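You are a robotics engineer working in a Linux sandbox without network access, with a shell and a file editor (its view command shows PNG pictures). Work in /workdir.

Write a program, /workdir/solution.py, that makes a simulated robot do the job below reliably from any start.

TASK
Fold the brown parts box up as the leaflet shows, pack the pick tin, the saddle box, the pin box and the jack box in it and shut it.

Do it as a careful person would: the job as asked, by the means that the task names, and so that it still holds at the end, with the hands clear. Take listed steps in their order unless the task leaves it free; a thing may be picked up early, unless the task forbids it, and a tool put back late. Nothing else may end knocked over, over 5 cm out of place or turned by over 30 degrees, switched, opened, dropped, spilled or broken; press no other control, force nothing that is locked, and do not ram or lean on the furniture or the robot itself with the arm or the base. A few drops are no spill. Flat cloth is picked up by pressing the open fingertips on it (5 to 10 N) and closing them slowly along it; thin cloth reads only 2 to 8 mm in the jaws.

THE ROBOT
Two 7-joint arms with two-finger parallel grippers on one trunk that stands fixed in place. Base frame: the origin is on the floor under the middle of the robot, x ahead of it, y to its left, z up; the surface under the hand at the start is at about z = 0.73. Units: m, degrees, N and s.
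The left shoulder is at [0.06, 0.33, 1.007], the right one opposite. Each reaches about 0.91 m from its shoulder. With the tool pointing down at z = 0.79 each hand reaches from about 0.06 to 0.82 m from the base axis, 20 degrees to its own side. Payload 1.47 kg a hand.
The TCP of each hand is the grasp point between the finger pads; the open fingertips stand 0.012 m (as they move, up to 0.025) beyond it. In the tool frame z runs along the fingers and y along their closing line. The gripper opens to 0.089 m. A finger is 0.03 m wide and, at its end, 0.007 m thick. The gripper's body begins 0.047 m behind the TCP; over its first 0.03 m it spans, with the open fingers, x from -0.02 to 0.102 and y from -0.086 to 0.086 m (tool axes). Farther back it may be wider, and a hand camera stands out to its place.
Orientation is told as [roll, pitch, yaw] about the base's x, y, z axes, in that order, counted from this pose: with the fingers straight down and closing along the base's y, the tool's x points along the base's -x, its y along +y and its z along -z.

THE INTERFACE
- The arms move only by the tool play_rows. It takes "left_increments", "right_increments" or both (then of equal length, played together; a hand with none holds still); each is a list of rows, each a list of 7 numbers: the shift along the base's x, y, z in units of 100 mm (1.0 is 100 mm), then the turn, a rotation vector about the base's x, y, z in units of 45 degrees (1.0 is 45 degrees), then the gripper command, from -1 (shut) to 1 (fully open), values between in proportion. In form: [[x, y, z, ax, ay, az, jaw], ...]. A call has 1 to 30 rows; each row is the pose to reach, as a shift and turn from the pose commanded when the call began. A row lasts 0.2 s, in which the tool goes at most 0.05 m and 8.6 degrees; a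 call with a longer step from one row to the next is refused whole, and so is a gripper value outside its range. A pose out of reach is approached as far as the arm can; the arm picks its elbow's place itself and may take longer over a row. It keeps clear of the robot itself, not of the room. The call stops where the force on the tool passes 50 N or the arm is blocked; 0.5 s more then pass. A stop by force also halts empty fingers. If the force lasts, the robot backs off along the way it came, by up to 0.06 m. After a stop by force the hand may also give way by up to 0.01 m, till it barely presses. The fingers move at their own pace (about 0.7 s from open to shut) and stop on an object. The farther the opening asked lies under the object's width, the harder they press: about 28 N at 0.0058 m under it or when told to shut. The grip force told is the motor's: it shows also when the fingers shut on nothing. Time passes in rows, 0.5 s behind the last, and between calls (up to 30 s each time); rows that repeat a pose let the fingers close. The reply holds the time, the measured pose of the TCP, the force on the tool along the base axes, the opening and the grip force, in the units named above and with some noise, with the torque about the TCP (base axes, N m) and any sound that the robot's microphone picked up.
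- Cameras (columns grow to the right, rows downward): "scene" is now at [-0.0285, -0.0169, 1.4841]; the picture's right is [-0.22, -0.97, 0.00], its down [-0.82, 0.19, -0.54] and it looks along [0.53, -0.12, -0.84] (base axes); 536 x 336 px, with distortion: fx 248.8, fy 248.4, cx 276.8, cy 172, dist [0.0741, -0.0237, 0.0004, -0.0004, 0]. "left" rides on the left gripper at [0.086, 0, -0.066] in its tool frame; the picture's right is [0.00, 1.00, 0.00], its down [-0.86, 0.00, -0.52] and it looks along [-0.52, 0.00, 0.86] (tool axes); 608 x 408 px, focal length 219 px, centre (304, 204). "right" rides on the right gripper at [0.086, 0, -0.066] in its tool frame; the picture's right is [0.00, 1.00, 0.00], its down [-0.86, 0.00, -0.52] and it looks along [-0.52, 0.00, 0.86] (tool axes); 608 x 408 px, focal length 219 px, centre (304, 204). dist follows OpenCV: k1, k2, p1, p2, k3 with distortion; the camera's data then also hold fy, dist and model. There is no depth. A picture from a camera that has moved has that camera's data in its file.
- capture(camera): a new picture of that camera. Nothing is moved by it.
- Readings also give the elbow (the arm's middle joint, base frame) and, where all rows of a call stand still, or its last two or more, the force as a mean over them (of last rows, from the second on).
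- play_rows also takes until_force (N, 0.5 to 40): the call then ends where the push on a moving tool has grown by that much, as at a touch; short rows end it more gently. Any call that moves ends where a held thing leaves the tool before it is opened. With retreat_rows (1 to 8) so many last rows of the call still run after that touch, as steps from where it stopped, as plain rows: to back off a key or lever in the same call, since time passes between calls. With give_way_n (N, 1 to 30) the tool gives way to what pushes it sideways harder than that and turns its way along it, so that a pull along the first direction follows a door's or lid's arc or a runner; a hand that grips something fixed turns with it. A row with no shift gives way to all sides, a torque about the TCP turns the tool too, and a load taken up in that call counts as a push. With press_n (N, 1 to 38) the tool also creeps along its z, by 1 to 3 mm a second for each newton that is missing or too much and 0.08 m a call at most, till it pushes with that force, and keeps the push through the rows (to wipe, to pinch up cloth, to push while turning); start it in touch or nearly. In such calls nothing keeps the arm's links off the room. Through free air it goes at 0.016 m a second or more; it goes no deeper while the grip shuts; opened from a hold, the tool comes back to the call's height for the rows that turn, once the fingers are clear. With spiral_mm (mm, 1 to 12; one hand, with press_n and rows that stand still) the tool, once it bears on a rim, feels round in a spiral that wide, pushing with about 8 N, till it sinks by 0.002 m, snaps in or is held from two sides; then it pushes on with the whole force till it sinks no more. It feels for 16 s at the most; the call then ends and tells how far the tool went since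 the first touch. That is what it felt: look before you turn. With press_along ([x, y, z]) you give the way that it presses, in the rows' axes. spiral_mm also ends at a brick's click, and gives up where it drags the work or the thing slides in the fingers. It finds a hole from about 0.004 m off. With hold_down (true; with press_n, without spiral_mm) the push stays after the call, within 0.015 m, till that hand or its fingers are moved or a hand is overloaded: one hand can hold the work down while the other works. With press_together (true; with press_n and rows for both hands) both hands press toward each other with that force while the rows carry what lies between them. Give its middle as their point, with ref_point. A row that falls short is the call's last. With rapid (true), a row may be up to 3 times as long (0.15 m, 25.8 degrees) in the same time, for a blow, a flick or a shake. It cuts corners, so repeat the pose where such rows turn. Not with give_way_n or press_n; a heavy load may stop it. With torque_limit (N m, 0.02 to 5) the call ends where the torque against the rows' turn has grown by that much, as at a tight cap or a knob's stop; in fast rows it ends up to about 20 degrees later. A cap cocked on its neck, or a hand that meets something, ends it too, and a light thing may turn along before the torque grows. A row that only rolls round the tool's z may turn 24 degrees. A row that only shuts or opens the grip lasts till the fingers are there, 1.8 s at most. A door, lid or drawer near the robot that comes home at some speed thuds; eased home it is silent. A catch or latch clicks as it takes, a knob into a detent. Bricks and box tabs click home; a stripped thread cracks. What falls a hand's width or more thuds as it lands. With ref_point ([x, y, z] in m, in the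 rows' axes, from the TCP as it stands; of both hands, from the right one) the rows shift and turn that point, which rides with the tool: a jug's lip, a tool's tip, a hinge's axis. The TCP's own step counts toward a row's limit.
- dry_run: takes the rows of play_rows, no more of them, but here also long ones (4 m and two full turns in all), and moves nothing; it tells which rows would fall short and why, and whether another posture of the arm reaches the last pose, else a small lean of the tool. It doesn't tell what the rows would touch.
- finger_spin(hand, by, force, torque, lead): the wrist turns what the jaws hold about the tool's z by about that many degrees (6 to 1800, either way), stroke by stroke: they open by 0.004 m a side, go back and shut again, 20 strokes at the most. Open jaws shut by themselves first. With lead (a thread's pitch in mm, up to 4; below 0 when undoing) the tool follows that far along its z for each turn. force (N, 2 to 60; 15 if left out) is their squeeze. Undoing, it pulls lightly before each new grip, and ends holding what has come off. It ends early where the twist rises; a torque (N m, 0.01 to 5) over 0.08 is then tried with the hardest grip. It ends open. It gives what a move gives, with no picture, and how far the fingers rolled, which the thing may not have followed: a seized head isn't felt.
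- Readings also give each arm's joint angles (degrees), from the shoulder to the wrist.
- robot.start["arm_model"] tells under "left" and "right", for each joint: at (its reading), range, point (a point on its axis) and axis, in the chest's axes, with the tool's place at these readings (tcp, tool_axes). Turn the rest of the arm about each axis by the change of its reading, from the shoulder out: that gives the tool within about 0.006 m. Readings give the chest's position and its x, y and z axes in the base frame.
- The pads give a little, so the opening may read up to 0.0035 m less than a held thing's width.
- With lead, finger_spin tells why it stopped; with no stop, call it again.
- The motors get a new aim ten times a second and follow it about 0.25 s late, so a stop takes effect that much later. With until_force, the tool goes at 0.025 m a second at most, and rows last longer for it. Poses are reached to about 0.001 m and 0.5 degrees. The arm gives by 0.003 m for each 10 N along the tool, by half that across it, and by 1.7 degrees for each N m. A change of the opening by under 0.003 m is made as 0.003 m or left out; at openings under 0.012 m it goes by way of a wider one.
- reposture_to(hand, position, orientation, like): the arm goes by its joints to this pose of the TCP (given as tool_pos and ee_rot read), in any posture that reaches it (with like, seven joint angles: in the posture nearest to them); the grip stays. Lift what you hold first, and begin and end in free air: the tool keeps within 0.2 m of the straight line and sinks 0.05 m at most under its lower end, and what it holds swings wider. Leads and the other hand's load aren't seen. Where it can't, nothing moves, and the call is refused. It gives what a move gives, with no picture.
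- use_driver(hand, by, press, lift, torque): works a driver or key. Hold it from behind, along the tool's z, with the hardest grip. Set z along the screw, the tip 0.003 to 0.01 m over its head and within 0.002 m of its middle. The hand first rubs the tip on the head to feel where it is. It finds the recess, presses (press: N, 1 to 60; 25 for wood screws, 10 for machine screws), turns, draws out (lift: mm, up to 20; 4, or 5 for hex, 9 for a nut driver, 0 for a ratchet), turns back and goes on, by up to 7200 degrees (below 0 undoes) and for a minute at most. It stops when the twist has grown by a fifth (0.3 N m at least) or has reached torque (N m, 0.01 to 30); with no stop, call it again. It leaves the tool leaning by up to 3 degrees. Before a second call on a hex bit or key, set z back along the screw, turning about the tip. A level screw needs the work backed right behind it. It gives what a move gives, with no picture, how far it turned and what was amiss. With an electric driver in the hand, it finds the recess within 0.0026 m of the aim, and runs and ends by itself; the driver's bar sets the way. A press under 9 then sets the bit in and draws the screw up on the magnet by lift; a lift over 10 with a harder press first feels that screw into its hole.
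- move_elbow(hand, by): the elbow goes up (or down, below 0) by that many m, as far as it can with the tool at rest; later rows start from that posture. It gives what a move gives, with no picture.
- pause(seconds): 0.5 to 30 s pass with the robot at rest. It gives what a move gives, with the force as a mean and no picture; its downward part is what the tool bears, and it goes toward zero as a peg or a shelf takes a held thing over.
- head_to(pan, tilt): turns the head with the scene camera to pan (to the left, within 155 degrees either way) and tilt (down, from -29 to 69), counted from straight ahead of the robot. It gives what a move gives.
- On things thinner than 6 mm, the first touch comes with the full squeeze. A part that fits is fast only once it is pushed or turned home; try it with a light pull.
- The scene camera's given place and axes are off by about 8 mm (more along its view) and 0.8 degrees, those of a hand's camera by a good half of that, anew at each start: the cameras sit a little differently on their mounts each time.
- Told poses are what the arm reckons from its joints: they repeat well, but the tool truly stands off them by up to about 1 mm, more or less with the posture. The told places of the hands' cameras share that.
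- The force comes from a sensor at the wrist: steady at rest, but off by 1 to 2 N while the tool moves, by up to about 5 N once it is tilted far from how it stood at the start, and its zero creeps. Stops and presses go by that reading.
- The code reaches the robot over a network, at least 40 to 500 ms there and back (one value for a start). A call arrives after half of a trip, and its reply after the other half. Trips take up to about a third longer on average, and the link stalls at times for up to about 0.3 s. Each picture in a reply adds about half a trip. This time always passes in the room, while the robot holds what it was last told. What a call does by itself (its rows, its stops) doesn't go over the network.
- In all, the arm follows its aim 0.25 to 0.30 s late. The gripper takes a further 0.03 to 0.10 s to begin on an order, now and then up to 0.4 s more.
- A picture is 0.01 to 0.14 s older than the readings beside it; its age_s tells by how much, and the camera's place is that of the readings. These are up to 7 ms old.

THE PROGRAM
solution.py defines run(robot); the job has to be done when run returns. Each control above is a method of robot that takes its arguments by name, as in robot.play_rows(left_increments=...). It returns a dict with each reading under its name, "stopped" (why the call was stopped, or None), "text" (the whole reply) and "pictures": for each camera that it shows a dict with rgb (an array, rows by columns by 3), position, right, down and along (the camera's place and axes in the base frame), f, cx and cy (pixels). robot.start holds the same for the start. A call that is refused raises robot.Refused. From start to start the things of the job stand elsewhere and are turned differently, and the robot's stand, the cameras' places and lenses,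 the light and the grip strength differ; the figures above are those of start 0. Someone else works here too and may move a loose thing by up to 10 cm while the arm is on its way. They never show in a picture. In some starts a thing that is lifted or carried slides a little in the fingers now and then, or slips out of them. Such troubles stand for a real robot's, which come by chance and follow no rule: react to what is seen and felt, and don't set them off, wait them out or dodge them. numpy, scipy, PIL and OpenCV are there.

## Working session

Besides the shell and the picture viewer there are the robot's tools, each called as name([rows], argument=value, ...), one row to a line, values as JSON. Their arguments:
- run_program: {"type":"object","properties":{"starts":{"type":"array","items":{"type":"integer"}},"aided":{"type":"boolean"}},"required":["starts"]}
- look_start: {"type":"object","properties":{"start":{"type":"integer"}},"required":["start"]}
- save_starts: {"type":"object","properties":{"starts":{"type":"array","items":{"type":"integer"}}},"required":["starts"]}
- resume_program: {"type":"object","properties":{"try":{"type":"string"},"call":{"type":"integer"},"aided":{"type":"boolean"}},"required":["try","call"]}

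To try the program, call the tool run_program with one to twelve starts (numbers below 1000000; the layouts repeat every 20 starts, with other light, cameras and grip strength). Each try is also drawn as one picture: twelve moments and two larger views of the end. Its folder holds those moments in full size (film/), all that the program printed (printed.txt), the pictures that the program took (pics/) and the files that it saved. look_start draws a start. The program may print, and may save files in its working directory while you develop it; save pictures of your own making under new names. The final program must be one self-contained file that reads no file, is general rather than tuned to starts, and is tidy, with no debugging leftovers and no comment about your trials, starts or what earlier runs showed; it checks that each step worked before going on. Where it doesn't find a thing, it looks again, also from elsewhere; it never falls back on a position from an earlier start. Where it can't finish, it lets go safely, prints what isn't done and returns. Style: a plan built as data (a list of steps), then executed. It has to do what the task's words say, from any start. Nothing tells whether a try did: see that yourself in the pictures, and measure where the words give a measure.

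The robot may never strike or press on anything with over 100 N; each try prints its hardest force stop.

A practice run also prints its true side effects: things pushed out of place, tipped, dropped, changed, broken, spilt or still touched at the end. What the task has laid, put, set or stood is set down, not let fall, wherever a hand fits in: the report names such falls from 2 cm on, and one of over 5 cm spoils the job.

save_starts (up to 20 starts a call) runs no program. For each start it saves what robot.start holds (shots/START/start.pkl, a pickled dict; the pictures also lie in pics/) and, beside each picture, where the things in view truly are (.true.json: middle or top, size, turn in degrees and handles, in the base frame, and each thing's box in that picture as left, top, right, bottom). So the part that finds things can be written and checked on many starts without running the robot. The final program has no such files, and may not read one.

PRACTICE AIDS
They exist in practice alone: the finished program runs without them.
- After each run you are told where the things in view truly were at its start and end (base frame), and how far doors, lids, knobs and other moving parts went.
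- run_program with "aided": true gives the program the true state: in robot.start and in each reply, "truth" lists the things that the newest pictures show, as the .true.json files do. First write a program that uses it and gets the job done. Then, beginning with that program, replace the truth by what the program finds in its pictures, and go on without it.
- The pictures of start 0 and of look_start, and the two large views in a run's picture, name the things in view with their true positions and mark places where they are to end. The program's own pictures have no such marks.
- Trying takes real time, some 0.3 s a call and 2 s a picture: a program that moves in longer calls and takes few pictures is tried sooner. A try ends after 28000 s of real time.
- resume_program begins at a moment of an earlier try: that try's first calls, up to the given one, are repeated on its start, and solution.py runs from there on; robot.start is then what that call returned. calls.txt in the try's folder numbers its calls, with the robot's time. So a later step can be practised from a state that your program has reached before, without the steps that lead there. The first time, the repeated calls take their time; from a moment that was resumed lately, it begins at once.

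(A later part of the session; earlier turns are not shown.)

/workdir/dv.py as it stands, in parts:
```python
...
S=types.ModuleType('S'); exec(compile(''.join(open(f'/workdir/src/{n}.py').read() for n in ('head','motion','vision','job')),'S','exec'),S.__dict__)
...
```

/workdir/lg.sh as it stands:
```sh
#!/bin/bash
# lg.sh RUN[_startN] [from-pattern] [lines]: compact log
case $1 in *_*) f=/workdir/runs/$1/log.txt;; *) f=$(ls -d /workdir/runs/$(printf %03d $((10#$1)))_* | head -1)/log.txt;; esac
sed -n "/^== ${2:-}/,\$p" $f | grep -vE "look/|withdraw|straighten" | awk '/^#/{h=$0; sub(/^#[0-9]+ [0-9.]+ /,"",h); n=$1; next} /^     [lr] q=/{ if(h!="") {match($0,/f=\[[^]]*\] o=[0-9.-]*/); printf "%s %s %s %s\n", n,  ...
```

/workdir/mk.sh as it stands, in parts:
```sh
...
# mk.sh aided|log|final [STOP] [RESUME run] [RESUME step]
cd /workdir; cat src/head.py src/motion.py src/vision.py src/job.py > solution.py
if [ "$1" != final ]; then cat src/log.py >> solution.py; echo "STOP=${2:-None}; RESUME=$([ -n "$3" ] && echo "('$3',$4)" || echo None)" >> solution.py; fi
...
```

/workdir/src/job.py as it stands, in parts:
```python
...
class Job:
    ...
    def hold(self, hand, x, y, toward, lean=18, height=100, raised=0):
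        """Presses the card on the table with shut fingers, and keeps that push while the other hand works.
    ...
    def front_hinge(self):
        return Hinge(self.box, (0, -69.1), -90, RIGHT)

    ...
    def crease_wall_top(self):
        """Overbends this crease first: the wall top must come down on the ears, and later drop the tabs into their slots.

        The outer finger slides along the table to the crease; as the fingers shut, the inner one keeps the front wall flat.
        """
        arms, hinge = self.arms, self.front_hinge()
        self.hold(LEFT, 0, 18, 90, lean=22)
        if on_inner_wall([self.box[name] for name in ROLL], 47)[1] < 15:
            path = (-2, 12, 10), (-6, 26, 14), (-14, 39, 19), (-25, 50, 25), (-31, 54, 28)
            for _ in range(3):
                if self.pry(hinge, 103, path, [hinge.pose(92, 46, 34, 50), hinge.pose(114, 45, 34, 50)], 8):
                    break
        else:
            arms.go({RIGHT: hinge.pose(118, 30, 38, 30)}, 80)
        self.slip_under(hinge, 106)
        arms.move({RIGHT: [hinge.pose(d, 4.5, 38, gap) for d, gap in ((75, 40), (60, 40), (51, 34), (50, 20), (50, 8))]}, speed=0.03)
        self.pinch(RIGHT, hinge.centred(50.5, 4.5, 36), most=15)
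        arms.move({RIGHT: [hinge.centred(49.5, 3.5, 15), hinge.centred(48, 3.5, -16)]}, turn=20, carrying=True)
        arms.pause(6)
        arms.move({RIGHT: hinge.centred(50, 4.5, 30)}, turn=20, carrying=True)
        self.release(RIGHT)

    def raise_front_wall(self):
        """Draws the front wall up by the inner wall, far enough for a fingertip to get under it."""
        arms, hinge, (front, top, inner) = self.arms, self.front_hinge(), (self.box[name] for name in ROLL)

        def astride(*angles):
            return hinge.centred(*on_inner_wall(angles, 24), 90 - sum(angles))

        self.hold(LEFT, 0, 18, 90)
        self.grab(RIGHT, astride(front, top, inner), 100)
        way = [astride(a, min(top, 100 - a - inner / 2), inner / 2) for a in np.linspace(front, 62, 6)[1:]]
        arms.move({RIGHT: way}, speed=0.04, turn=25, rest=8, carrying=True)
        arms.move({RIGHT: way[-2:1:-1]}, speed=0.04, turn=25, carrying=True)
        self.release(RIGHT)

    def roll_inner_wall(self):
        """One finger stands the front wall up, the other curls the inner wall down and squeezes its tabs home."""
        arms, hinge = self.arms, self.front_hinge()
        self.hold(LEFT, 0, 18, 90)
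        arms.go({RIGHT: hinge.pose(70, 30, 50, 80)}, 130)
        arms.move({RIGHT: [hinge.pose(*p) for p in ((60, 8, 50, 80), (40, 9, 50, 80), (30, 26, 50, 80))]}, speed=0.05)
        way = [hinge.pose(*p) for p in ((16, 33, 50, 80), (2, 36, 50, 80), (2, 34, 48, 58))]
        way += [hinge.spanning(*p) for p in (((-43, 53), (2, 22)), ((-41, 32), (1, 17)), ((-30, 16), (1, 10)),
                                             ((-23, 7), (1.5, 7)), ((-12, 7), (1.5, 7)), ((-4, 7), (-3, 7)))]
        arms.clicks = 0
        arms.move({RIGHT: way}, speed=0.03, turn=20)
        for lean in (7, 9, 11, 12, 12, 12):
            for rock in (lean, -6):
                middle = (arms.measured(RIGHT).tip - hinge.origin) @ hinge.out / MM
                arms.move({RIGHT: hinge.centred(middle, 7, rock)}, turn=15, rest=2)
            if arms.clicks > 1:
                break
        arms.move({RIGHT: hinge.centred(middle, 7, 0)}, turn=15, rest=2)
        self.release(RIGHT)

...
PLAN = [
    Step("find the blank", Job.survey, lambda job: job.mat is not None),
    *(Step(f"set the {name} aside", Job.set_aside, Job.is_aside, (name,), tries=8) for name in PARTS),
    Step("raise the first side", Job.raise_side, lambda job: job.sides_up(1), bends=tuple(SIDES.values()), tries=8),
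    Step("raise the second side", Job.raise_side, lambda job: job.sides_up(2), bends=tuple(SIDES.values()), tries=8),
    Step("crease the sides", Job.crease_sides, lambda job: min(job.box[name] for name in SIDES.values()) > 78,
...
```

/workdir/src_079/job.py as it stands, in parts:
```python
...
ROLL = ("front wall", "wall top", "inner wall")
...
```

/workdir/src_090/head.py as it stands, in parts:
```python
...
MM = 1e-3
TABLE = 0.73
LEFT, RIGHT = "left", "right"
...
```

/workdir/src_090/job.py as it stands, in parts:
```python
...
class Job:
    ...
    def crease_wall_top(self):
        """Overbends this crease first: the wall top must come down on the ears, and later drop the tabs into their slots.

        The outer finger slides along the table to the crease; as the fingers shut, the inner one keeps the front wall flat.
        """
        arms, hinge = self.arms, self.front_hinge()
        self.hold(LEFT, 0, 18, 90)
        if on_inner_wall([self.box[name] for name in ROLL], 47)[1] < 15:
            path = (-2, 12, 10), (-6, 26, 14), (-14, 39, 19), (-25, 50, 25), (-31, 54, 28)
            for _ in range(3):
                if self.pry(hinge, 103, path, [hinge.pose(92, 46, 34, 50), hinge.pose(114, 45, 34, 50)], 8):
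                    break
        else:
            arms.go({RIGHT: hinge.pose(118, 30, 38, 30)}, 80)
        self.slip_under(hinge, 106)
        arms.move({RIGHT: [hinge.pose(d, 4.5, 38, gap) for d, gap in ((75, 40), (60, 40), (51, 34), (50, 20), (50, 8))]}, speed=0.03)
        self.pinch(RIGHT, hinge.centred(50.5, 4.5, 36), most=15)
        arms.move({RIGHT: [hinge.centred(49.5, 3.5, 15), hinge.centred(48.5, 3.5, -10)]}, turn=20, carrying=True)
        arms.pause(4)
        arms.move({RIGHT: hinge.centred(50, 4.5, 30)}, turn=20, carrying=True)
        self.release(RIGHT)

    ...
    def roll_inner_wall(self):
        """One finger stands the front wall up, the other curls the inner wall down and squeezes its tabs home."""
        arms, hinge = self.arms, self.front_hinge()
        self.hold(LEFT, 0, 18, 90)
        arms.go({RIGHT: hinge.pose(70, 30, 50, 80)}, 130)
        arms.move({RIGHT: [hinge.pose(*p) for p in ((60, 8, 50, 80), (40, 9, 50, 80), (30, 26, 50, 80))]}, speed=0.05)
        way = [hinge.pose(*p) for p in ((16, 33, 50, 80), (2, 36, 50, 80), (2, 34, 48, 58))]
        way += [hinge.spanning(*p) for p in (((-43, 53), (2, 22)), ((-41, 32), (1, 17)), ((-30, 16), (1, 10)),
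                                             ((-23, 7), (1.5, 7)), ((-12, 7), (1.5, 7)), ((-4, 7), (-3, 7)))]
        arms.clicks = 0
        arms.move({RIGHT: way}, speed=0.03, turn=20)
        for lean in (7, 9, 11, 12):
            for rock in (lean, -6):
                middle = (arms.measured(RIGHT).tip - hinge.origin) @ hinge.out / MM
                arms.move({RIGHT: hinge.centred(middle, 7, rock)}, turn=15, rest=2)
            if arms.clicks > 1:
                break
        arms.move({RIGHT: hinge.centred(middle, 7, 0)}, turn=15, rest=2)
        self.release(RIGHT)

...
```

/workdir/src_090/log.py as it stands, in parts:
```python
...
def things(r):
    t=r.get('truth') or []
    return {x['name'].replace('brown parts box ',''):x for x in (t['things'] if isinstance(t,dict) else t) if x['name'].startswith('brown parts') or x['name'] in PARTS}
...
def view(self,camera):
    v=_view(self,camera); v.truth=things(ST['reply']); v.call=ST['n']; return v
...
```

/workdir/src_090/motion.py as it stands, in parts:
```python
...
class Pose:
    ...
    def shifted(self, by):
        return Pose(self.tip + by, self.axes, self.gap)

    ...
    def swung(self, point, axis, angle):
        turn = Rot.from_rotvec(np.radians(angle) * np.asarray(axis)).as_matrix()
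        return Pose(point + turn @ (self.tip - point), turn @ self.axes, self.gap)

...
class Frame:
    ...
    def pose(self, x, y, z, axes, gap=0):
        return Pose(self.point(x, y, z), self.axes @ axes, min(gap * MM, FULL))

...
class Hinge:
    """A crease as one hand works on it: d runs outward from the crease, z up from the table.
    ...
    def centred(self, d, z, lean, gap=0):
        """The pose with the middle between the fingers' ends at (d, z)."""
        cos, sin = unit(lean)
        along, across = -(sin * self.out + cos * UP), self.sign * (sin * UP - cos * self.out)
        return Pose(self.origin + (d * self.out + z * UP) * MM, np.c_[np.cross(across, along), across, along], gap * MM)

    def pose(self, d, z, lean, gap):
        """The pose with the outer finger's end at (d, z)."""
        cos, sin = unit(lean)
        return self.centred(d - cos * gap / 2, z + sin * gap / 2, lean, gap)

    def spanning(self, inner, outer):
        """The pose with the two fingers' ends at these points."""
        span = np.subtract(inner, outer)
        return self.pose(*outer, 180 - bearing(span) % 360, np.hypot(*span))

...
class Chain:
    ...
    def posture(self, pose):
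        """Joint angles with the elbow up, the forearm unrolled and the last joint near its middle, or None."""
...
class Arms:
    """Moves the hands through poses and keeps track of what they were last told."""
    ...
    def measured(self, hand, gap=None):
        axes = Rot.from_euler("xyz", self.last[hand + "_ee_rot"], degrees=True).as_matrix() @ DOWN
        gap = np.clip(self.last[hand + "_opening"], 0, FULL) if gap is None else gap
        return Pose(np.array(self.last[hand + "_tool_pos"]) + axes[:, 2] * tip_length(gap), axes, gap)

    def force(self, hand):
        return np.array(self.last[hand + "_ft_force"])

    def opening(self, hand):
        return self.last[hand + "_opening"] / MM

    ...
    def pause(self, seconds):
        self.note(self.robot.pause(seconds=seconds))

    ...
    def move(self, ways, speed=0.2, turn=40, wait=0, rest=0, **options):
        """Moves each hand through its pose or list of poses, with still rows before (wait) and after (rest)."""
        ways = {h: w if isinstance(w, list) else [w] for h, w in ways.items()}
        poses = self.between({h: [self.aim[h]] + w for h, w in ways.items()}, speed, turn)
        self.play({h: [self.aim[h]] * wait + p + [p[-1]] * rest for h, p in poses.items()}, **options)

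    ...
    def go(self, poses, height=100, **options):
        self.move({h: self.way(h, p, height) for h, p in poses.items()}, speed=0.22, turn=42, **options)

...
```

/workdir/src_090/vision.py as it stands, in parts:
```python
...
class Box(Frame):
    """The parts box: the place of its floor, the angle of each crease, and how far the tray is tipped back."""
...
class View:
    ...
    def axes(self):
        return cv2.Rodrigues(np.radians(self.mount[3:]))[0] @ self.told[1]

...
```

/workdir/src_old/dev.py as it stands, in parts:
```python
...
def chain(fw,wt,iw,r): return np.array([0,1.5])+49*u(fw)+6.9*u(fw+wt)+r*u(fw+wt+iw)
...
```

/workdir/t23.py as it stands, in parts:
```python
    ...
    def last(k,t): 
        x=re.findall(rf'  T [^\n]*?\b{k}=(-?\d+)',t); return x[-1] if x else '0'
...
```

resume_program(try="091_start109", call=206, aided=true)

```text
start 109: the program ran to its end; ended at 800 s after 203 calls; force stops 0; side effects: none; picture: runs/101_start109/film.png
truly, at the start (base frame, m): brown parts box middle [0.461, 0.208, 0.732], turned 53.0 degrees; pick tin middle [0.43, -0.11, 0.738], turned -93.0 degrees; brown parts box inside top [0.46, 0.209, 0.733], turned 53.0 degrees; saddle box middle [0.522, -0.253, 0.738], turned -178.0 degrees; pin box middle [0.74, 0.011, 0.738], turned 177.0 degrees; jack box middle [0.548, -0.08, 0.739], turned -140.0 degrees; brown parts box front wall middle [0.536, 0.151, 0.732], turned to -0.0 degrees (shut 90.0, open 0.0); brown parts box wall top middle [0.558, 0.134, 0.732], turned to 0.0 degrees (shut 90.0, open 0.0); brown parts box inner wall middle [0.58, 0.118, 0.732], turned to 0.0 degrees (shut 90.0, open 0.0); brown parts box right front ear middle [0.604, 0.239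, 0.732], turned to -0.0 degrees (shut 90.0, open 0.0); brown parts box right side middle [0.528, 0.296, 0.732], turned to -0.0 degrees (shut 90.0, open 0.0); brown parts box left front ear middle [0.47, 0.062, 0.732], turned to -0.0 degrees (shut 90.0, open 0.0); brown parts box left side middle [0.394, 0.119, 0.732], turned to -0.0 degrees (shut 90.0, open 0.0); brown parts box back wall middle [0.386, 0.264, 0.732], turned to -0.1 degrees (shut 90.0, open 0.0); brown parts box right back ear middle [0.453, 0.352, 0.732], turned to -0.0 degrees (shut 90.0, open 0.0); brown parts box left back ear middle [0.32, 0.175, 0.732], turned to -0.0 degrees (shut 90.0, open 0.0)
truly, at the end (base frame, m): brown parts box middle [0.437, 0.034, 0.732], turned -1.0 degrees; pick tin middle [0.375, -0.35, 0.738], turned -91.0 degrees; brown parts box inside top [0.437, 0.036, 0.733], turned -1.0 degrees; saddle box middle [0.475, -0.349, 0.738], turned 180.0 degrees; pin box middle [0.375, -0.448, 0.738], turned -90.0 degrees; jack box middle [0.465, -0.447, 0.739], turned -90.0 degrees; brown parts box wall top middle [0.435, -0.066, 0.773], turned to 42.1 degrees (shut 90.0, open 0.0); brown parts box inner wall middle [0.436, -0.043, 0.785], turned to 66.1 degrees (shut 90.0, open 0.0); brown parts box lid flap middle [0.442, 0.3, 0.731], turned to 0.0 degrees (shut 90.0, open 0.0); brown parts box right front ear middle [0.495, -0.036, 0.758], turned to 84.7 degrees (shut 90.0, open 0.0); brown parts box right lid wing middle [0.541, 0.217, 0.732], turned to 0.1 degrees (shut 90.0, open 0.0); brown parts box front wall middle [0.436, -0.051, 0.751], turned to 51.3 degrees (shut 90.0, open 0.0); brown parts box lid middle [0.441, 0.216, 0.732], turned to -0.0 degrees (shut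 90.0, open 0.0); brown parts box left front ear middle [0.377, -0.033, 0.758], turned to 84.8 degrees (shut 90.0, open 0.0); brown parts box right side middle [0.525, 0.032, 0.756], turned to 86.7 degrees (shut 90.0, open 0.0); brown parts box right back ear middle [0.499, 0.102, 0.758], turned to 82.2 degrees (shut 90.0, open 0.0)
truly, parts that move: brown parts box front wall turns from 90 (shut) to 0 (open) degrees: -0 at the start, -0 to 90.5 on the way, 51.3 at the end; brown parts box wall top turns from 90 (shut) to 0 (open) degrees: 0 at the start, 0 to 94.6 on the way, 42.1 at the end; brown parts box inner wall turns from 90 (shut) to 0 (open) degrees: 0 at the start, -1.9 to 114.9 on the way, 66.1 at the end; brown parts box right front ear turns from 90 (shut) to 0 (open) degrees: -0 at the start, -27.8 to 135 on the way, 84.7 at the end; brown parts box right side turns from 90 (shut) to 0 (open) degrees: -0 at the start, -0 to 148.2 on the way, 86.7 at the end; brown parts box left front ear turns from 90 (shut) to 0 (open) degrees: -0 at the start, -27.8 to 135.6 on the way, 84.8 at the end; brown parts box left side turns from 90 (shut) to 0 (open) degrees: -0 at the start, -0 to 148.3 on the way, 86.8 at the end; brown parts box back wall turns from 90 (shut) to 0 (open) degrees: -0.1 at the start, -0.1 to 0.8 on the way, 0 at the end
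FAILED roll the inner wall into its slots
sim 799 calls 409
```

```bash
cd /workdir && ./lg.sh 101 "crease the wall top" 120 | grep -vE "hold/|pry" | tail -75
```

```text
#236 crease_wall_top/release    r f=[0.4, -0.1, -0.3] o=39.9
     T FW=6 [450, 19, 731, 0.0, 0]
LOOK crease the wall top | (447,19,0) FW=6 WT=55 s0.98 | err -0.2,-1.0,0.3 
== raise the front wall (after call 243)
#249 raise_front_wall/grab/approach/go    r f=[0.5, 0.1, 0.1] o=36.1
#251 raise_front_wall/grab    r f=[0.4, -0.2, 0.0] o=36.1
#252 raise_front_wall/grab/pinch    r f=[0.1, -0.2, 0.7] o=2.7
#253 raise_front_wall    r f=[0.4, -2.5, -1.9] o=3.0
     T LS=79 RS=79 LFE=81 RFE=81 FW=59 WT=44 IW=-2 [448, 19, 731, 0.0, 0]
#254 raise_front_wall    r f=[1.3, -0.1, -1.0] o=2.7
     T LFE=76 RFE=75 FW=38 WT=56 IW=0 [448, 19, 731, 0.0, 0]
#255 raise_front_wall/release    r f=[0.1, 0.1, 0.0] o=39.9
     T FW=28 [448, 19, 731, 0.0, 0]
LOOK raise the front wall | (446,21,-0) RS=80 FW=27 s0.96 | err -0.1,-1.4,0.4 LS=79+7
== roll the inner wall into its slots (after call 261)
#268 roll_inner_wall/go    r f=[0.1, -0.1, -0.1] o=80.2
#269 roll_inner_wall    r f=[0.8, -0.4, -1.9] o=80.6
     T FW=40 [446, 21, 731, -1.0, 0]
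#270 roll_inner_wall  stopped in row 25 (right hand): the held thing left t r f=[1.0, 0.4, 0.5] o=9.1
     T LS=90 RS=90 LFE=90 RFE=90 FW=90 WT=66 IW=114 [447, 21, 732, -1.0, 0]
#271 roll_inner_wall    l f=[0.4, 0.6, 26.3] o=0.0
#272 roll_inner_wall    r f=[2.1, 6.2, -0.3] o=12.5
     T WT=64 [447, 21, 731, -1.0, 0]
#273 roll_inner_wall    r f=[-2.1, -4.9, 2.3] o=11.0
     T WT=68 IW=112 [447, 21, 732, -1.0, 0]
#274 roll_inner_wall    r f=[2.8, 8.4, 0.1] o=14.1
     T WT=65 IW=110 [447, 21, 731, -1.0, 0]
#275 roll_inner_wall    r f=[-0.5, -6.3, 2.0] o=11.0
     T WT=69 [447, 21, 732, -1.0, 0]
#276 roll_inner_wall    r f=[2.3, 7.9, 0.0] o=15.2
     T WT=65 IW=108 [447, 21, 731, -1.0, 0]
#277 roll_inner_wall    r f=[-0.4, -8.5, 2.2] o=11.8
     T WT=70 IW=110 [447, 21, 732, -1.0, 0]
#278 roll_inner_wall    r f=[2.7, 9.1, -0.1] o=16.0
     T WT=65 IW=107 [447, 21, 731, 0.0, 0]
#279 roll_inner_wall    r f=[-0.4, -7.6, 2.3] o=11.8
     T WT=70 IW=110 [447, 21, 732, 0.0, 0]
#280 roll_inner_wall    r f=[3.4, 9.4, 0.1] o=16.0
     T WT=65 IW=107 [447, 21, 731, 0.0, 0]
#281 roll_inner_wall    r f=[-0.4, -8.5, 2.5] o=11.8
     T WT=70 IW=110 [447, 21, 731, 0.0, 0]
#282 roll_inner_wall    r f=[3.1, 8.8, 0.0] o=16.0
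     T WT=65 IW=107 [447, 21, 731, 0.0, 0]
#283 roll_inner_wall    r f=[0.1, -9.4, 1.9] o=11.0
     T WT=70 IW=110 [447, 21, 732, -1.0, 0]
#284 roll_inner_wall    r f=[0.7, -6.1, 3.0] o=9.1
#285 roll_inner_wall/release    r f=[-0.4, -4.8, -0.2] o=39.5
     T LS=88 RS=87 LFE=86 RFE=85 FW=53 WT=43 IW=66 [447, 21, 731, -1.0, 0]
     T FW=51 IW=64 [443, 24, 731, -1.0, 0]
LOOK roll the inner wall into its slots | (443,22,-0) RS=87 FW=51 WT=91 s0.92 | err -0.6,-1.7,0.3 WT=42+49 IW=64-63
#298 roll_inner_wall/go    r f=[0.6, 0.0, 0.0] o=80.2
#299 roll_inner_wall    r f=[0.7, 0.4, -0.3] o=80.2
#300 roll_inner_wall    r f=[0.0, 0.0, 6.1] o=14.1
     T LFE=90 RFE=90 FW=90 WT=60 IW=113 [444, 23, 731, -1.0, 0]
#301 roll_inner_wall    r f=[-0.8, -2.2, 8.5] o=12.5
     T WT=64 [444, 23, 731, -1.0, 0]
#302 roll_inner_wall    r f=[-0.5, -7.1, 2.9] o=11.0
     T WT=68 [444, 23, 731, -1.0, 0]
#303 roll_inner_wall    r f=[1.7, 4.0, 3.7] o=14.1
     T WT=66 IW=109 [444, 23, 731, -1.0, 0]
#304 roll_inner_wall    r f=[1.3, -8.9, 2.7] o=11.0
     T WT=69 IW=111 [444, 24, 732, -1.0, 0]
#305 roll_inner_wall    r f=[3.8, 6.1, 1.4] o=15.6
     T WT=65 IW=108 [444, 24, 731, -1.0, 0]
#306 roll_inner_wall    r f=[0.5, -9.2, 2.5] o=11.0
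     T WT=68 IW=112 [444, 24, 732, -1.0, 1]
#307 roll_inner_wall    r f=[4.4, 7.1, 0.2] o=16.0
     T WT=64 IW=108 [444, 24, 731, -1.0, 0]
#308 roll_inner_wall    r f=[0.2, -10.2, 1.5] o=11.8
     T WT=69 IW=111 [444, 24, 732, -1.0, 0]
#309 roll_inner_wall    r f=[4.9, 6.7, 0.3] o=16.3
     T WT=64 IW=108 [444, 24, 731, -1.0, 0]
#310 roll_inner_wall    r f=[-0.7, -10.8, 2.9] o=11.0
     T WT=68 IW=112 [444, 24, 732, -1.0, 0]
#311 roll_inner_wall    r f=[3.4, 6.6, 1.4] o=16.0
```

```bash
cd /workdir && cp src_090/job.py /tmp/job090.py && python3 - <<'E'
s=open('src/job.py').read()
s=s.replace('''hinge.centred(48, 3.5, -16)]}, turn=20, carrying=True)
        arms.pause(6)
''','''hinge.centred(48.5, 3.5, -10)]}, turn=20, carrying=True)
        arms.pause(4)
''')
s=s.replace("self.hold(LEFT, 0, 18, 90, lean=22)","self.hold(LEFT, 0, 18, 90)")
s=s.replace("for lean in (7, 9, 11, 12, 12, 12):","for lean in (7, 9, 11, 12):")
open('src/job.py','w').write(s)
E
cat > exp.py <<'E'
def show(job,tag):
    T=things(ST['reply']); a=job.arms
    print(tag,[round(T[k]['now']) if k in T else None for k in ROLL],'f',a.force(RIGHT),'t',a.last['right_wrist_torque'],'o',round(a.opening(RIGHT),1),'z',round((a.measured(RIGHT).tip[2]-TABLE)/MM,1),'clicks',a.clicks)
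def roll(self):
    arms, hinge = self.arms, self.front_hinge()
    self.hold(LEFT, 0, 18, 90)
    arms.go({RIGHT: hinge.pose(70, 30, 50, 80)}, 130)
    arms.move({RIGHT: [hinge.pose(*p) for p in ((60, 8, 50, 80), (40, 9, 50, 80), (30, 26, 50, 80))]}, speed=0.05)
    way = [hinge.pose(*p) for p in ((16, 33, 50, 80), (2, 36, 50, 80), (2, 34, 48, 58))]
    way += [hinge.spanning(*p) for p in (((-43, 53), (2, 22)), ((-41, 32), (1, 17)), ((-30, 16), (1, 10)),
                                         ((-23, 7), (1.5, 7)), ((-12, 7), (1.5, 7)), ((-4, 7), (-3, 7)))]
    arms.clicks = 0
    arms.move({RIGHT: way}, speed=0.03, turn=20); show(self,'squeezed')
    middle = (arms.measured(RIGHT).tip - hinge.origin) @ hinge.out / MM
    def tilted(x,z,tilt,gap,lean=0):
        p=hinge.centred(middle, z, lean, gap)
        return p.swung(p.tip,hinge.out,tilt).shifted(self.box.axes[:,0]*x*MM)
    arms.move({RIGHT: tilted(0,7,0,14)}, turn=15, rest=1); show(self,'loose')
    arms.move({RIGHT: [tilted(8,17,24,14),tilted(15,30,48,14)]}, speed=0.03, turn=20, rest=1); show(self,'tilted')
    print(arms.aim[RIGHT].axes[:,2], arms.last['right_joint angles'])
    free=arms.force(RIGHT)
    for z in range(28,6,-2):
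        arms.move({RIGHT: tilted(15,z,48,14)}, speed=0.02, rest=1); show(self,f'down {z}')
        if (arms.force(RIGHT)-free)[2]>18: break
    arms.move({RIGHT: tilted(15,z,48,0)}, rest=3); show(self,'shut')
    self.eyes.view('scene'); self.eyes.view(LEFT)
    arms.move({RIGHT: tilted(15,z,48,30)}, rest=1); show(self,'open')
    arms.move({RIGHT: tilted(15,70,48,30)}, speed=0.05); show(self,'released')
    raise SystemExit
PLAN[13]=PLAN[13]._replace(act=roll)
_r2=run
def run(robot):
    try: _r2(robot)
    except SystemExit: pass
E
./mk.sh log 15 091_start109 13
```

```text
(no output)
```

resume_program(try="090_start109", call=259, aided=true)

```text
start 109: the program ran to its end; ended at 565 s after 31 calls; force stops 0; side effects: parts box is still touched; picture: runs/102_start109/film.png
truly, at the start (base frame, m): brown parts box middle [0.461, 0.208, 0.732], turned 53.0 degrees; pick tin middle [0.43, -0.11, 0.738], turned -93.0 degrees; brown parts box inside top [0.46, 0.209, 0.733], turned 53.0 degrees; saddle box middle [0.522, -0.253, 0.738], turned -178.0 degrees; pin box middle [0.74, 0.011, 0.738], turned 177.0 degrees; jack box middle [0.548, -0.08, 0.739], turned -140.0 degrees; brown parts box front wall middle [0.536, 0.151, 0.732], turned to -0.0 degrees (shut 90.0, open 0.0); brown parts box wall top middle [0.558, 0.134, 0.732], turned to 0.0 degrees (shut 90.0, open 0.0); brown parts box inner wall middle [0.58, 0.118, 0.732], turned to 0.0 degrees (shut 90.0, open 0.0); brown parts box right front ear middle [0.604, 0.239, 0.732], turned to -0.0 degrees (shut 90.0, open 0.0); brown parts box right side middle [0.528, 0.296, 0.732], turned to -0.0 degrees (shut 90.0, open 0.0); brown parts box left front ear middle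 [0.47, 0.062, 0.732], turned to -0.0 degrees (shut 90.0, open 0.0); brown parts box left side middle [0.394, 0.119, 0.732], turned to -0.0 degrees (shut 90.0, open 0.0); brown parts box back wall middle [0.386, 0.264, 0.732], turned to -0.1 degrees (shut 90.0, open 0.0); brown parts box right back ear middle [0.453, 0.352, 0.732], turned to -0.0 degrees (shut 90.0, open 0.0); brown parts box left back ear middle [0.32, 0.175, 0.732], turned to -0.0 degrees (shut 90.0, open 0.0)
truly, at the end (base frame, m): brown parts box middle [0.443, 0.022, 0.731], turned -1.0 degrees; pick tin middle [0.375, -0.35, 0.738], turned -90.0 degrees; brown parts box inside top [0.443, 0.024, 0.733], turned -1.0 degrees; saddle box middle [0.475, -0.349, 0.738], turned 180.0 degrees; pin box middle [0.374, -0.449, 0.738], turned -90.0 degrees; jack box middle [0.465, -0.438, 0.739], turned -90.0 degrees; brown parts box wall top middle [0.443, -0.044, 0.781], turned to 81.2 degrees (shut 90.0, open 0.0); brown parts box inner wall middle [0.443, -0.04, 0.757], turned to 97.8 degrees (shut 90.0, open 0.0); brown parts box front wall middle [0.443, -0.047, 0.756], turned to 89.5 degrees (shut 90.0, open 0.0); brown parts box right back ear middle [0.503, 0.09, 0.756], turned to 83.2 degrees (shut 90.0, open 0.0); brown parts box left back ear middle [0.385, 0.091, 0.756], turned to 83.5 degrees (shut 90.0, open 0.0); brown parts box back wall middle [0.444, 0.116, 0.731], turned to 0.1 degrees (shut 90.0, open 0.0); brown parts box left front ear middle [0.386, -0.043, 0.756], turned to 89.6 degrees (shut 90.0, open 0.0); brown parts box right front ear middle [0.5, -0.045, 0.756], turned to 89.6 degrees (shut 90.0, open 0.0); brown parts box right side middle [0.53, 0.021, 0.756], turned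 to 90.0 degrees (shut 90.0, open 0.0); brown parts box left side middle [0.357, 0.023, 0.756], turned to 89.9 degrees (shut 90.0, open 0.0)
truly, parts that move: brown parts box front wall turns from 90 (shut) to 0 (open) degrees: -0 at the start, -0 to 90.5 on the way, 89.5 at the end; brown parts box wall top turns from 90 (shut) to 0 (open) degrees: 0 at the start, 0 to 81.2 on the way, 81.2 at the end; brown parts box inner wall turns from 90 (shut) to 0 (open) degrees: 0 at the start, 0 to 119.6 on the way, 97.8 at the end; brown parts box right front ear turns from 90 (shut) to 0 (open) degrees: -0 at the start, -0 to 90 on the way, 89.6 at the end; brown parts box right side turns from 90 (shut) to 0 (open) degrees: -0 at the start, -0 to 90.2 on the way, 90 at the end; brown parts box left front ear turns from 90 (shut) to 0 (open) degrees: -0 at the start, -0 to 90 on the way, 89.6 at the end; brown parts box left side turns from 90 (shut) to 0 (open) degrees: -0 at the start, -0 to 90.2 on the way, 89.9 at the end; brown parts box back wall turns from 90 (shut) to 0 (open) degrees: -0.1 at the start, -0.1 to 0.2 on the way, 0.1 at the end
squeezed [90, 60, 120] f [-1.  -0.3  0.3] t [-0.06, 0.16, -0.12] o 9.1 z 6.9 clicks 0
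loose [90, 60, 115] f [0.2 2.5 0.3] t [0.01, 0.07, -0.04] o 14.4 z 7.6 clicks 0
tilted [90, 57, 114] f [-0.9  3.1  0.5] t [0.02, 0.11, -0.01] o 14.8 z 31.7 clicks 0
[ 0.7 -0.  -0.7] [116.7, 50.9, -59.7, 149.9, 13.9, -17.5, 61.9]
down 28 [90, 58, 114] f [0.8 2.8 2.5] t [0.03, 0.1, -0.03] o 14.8 z 29.8 clicks 0
down 26 [90, 60, 114] f [0.9 2.4 2.3] t [0.07, 0.13, 0.0] o 14.4 z 27.2 clicks 0
down 24 [90, 61, 114] f [0.5 2.5 2.4] t [0.05, 0.11, -0.01] o 14.4 z 24.5 clicks 0
down 22 [90, 61, 113] f [0.1 2.5 1.9] t [0.01, 0.15, -0.03] o 14.4 z 23.0 clicks 0
down 20 [90, 62, 114] f [-0.1  1.9  1.4] t [0.04, 0.12, 0.01] o 14.4 z 20.9 clicks 0
down 18 [90, 62, 113] f [0.  1.2 5.5] t [0.05, 0.28, 0.01] o 14.4 z 20.1 clicks 0
down 16 [90, 67, 109] f [-0.9  1.1  8.6] t [0.05, 0.4, 0.0] o 14.4 z 19.2 clicks 0
down 14 [90, 70, 106] f [-1.5  0.8 11.8] t [0.06, 0.58, 0.02] o 14.4 z 18.7 clicks 0
down 12 [90, 70, 106] f [-2.   0.3 14.9] t [0.06, 0.74, 0.03] o 14.4 z 18.4 clicks 0
down 10 [90, 70, 106] f [-2.7  0.8 19.5] t [0.04, 0.94, 0.0] o 14.4 z 17.9 clicks 0
shut [90, 72, 108] f [-5.2  1.7 23.4] t [-0.36, 1.52, -1.16] o 9.5 z 17.8 clicks 0
open [90, 81, 98] f [-2.3 -0.1 16.9] t [0.03, 0.81, -0.01] o 30.4 z 16.9 clicks 2
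released [90, 81, 98] f [0.5 0.3 0.5] t [-0.04, 0.09, -0.04] o 30.4 z 70.3 clicks 2
```

```bash
cd /workdir && grep -E "^#| [lr] q=" runs/102_start109/log.txt | tail -42 | grep " q=" | cut -c1-120 | head -9; cat > t25.py <<'E'
from dv import *
st=pickle.load(open('shots/9/start.pkl','rb'))
class R: start=st
A=S.Arms(R); ch=A.chain['right']; print(np.degrees(ch.limits).T)
for x0 in (0.45,0.5):
  box=S.Box(x0,0.02,0,{}); h=S.Hinge(box,(0,-69.1),-90,'right')
  for x,t in ((0,0),(8,24),(15,48),(45,48)):
    p=h.centred(-3,20,0,14); p=p.swung(p.tip,h.out,t).shifted(box.axes[:,0]*x*1e-3); print(x0,x,t,ch.posture(p))
E
python3 t25.py; grep -h "^mat" runs/08[5-9]*/log.txt | sort | uniq -c | sort -k3 | awk '{printf "%s/%s ", $3,$4}'
```

```text
     l q=[19, 20, 15, 134, 32, 18, 93] p=[443.4, 45.8, 759.6] f=[-3.7, 1.9, 22.9] o=0.0 
     l q=[19, 20, 16, 135, 33, 18, 92] p=[443.2, 45.9, 759.6] f=[0.4, 0.6, 22.4] o=0.0 
     l q=[19, 20, 16, 135, 33, 18, 92] p=[443.2, 45.9, 759.6] f=[-0.4, -0.1, 26.1] o=0.0 
     r q=[24, 14, -11, 139, 81, 52, -55] p=[441.3, -103.3, 800.8] f=[0.3, -0.1, 0.0] o=80.2 
     r q=[27, 16, -8, 137, 86, 48, -54] p=[441.4, -63.8, 796.3] f=[1.1, -1.3, -1.0] o=80.6 
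     r q=[61, 24, -24, 127, 17, 33, 26] p=[441.2, -43.6, 761.7] f=[-1.0, -0.3, 0.3] o=9.1 
     r q=[61, 24, -24, 127, 17, 33, 25] p=[442.0, -42.8, 762.5] f=[0.2, 2.5, 0.3] o=14.4 
     r q=[117, 51, -60, 150, 14, -18, 62] p=[438.4, -42.0, 778.3] f=[-0.9, 3.1, 0.5] o=14.8 
     r q=[116, 51, -59, 150, 14, -18, 62] p=[438.4, -42.3, 776.4] f=[0.8, 2.8, 2.5] o=14.8 
[[-175. -116. -175.   -3. -175.  -95. -175.]
 [ 175.  118.  175.  181.  175.  178.  175.]]
0.45 0 0 [ 36.5  20.4  -0.4 125.8   0.3  33.8  35.9]
0.45 8 24 [ 44.4  17.1  -9.2 136.6 -59.3  13.   92.8]
0.45 15 48 [ 65.2  37.2  -2.6 137.3  67.4 -44.2  -6.1]
0.45 45 48 [ 61.4  38.4  -3.1 133.7  65.3 -42.6  -8.7]
0.5 0 0 [ 33.2  26.4  -0.4 116.1   0.3  37.5  32.6]
0.5 8 24 [ 61.7  24.3 -28.1 132.7 -27.1   7.   64. ]
0.5 15 48 [ 59.2  39.3  -3.4 131.   64.2 -41.3 -10.5]
0.5 45 48 [ 56.1  40.9  -3.9 126.6  63.3 -39.2 -13.5]
0.200/0.645 0.200/0.650 0.205/0.710 0.205/0.730 0.205/0.740 0.210/0.740 0.250/0.730 0.255/0.780 0.260/0.740 0.260/0.785 0.300/0.815 0.305/0.740 0.305/0.785 0.305/0.815 0.310/0.745 0.310/0.780 0.310/0.785 0.310/0.815 0.355/0.820 0.355/0.855 0.360/0.860 
```

```bash
cd /workdir && ls runs/102_start109/pics | tail -3; python3 - <<'E'
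import cv2,glob,numpy as np
f=sorted(glob.glob('/workdir/runs/102_start109/pics/*.png'))[-2:]
ims=[cv2.resize(cv2.imread(x),(900,600),interpolation=cv2.INTER_CUBIC) for x in f]
cv2.imwrite('/workdir/v/a.png',np.hstack(ims))
E
```

```text
329_scene.png
330_left.json
330_left.png
```

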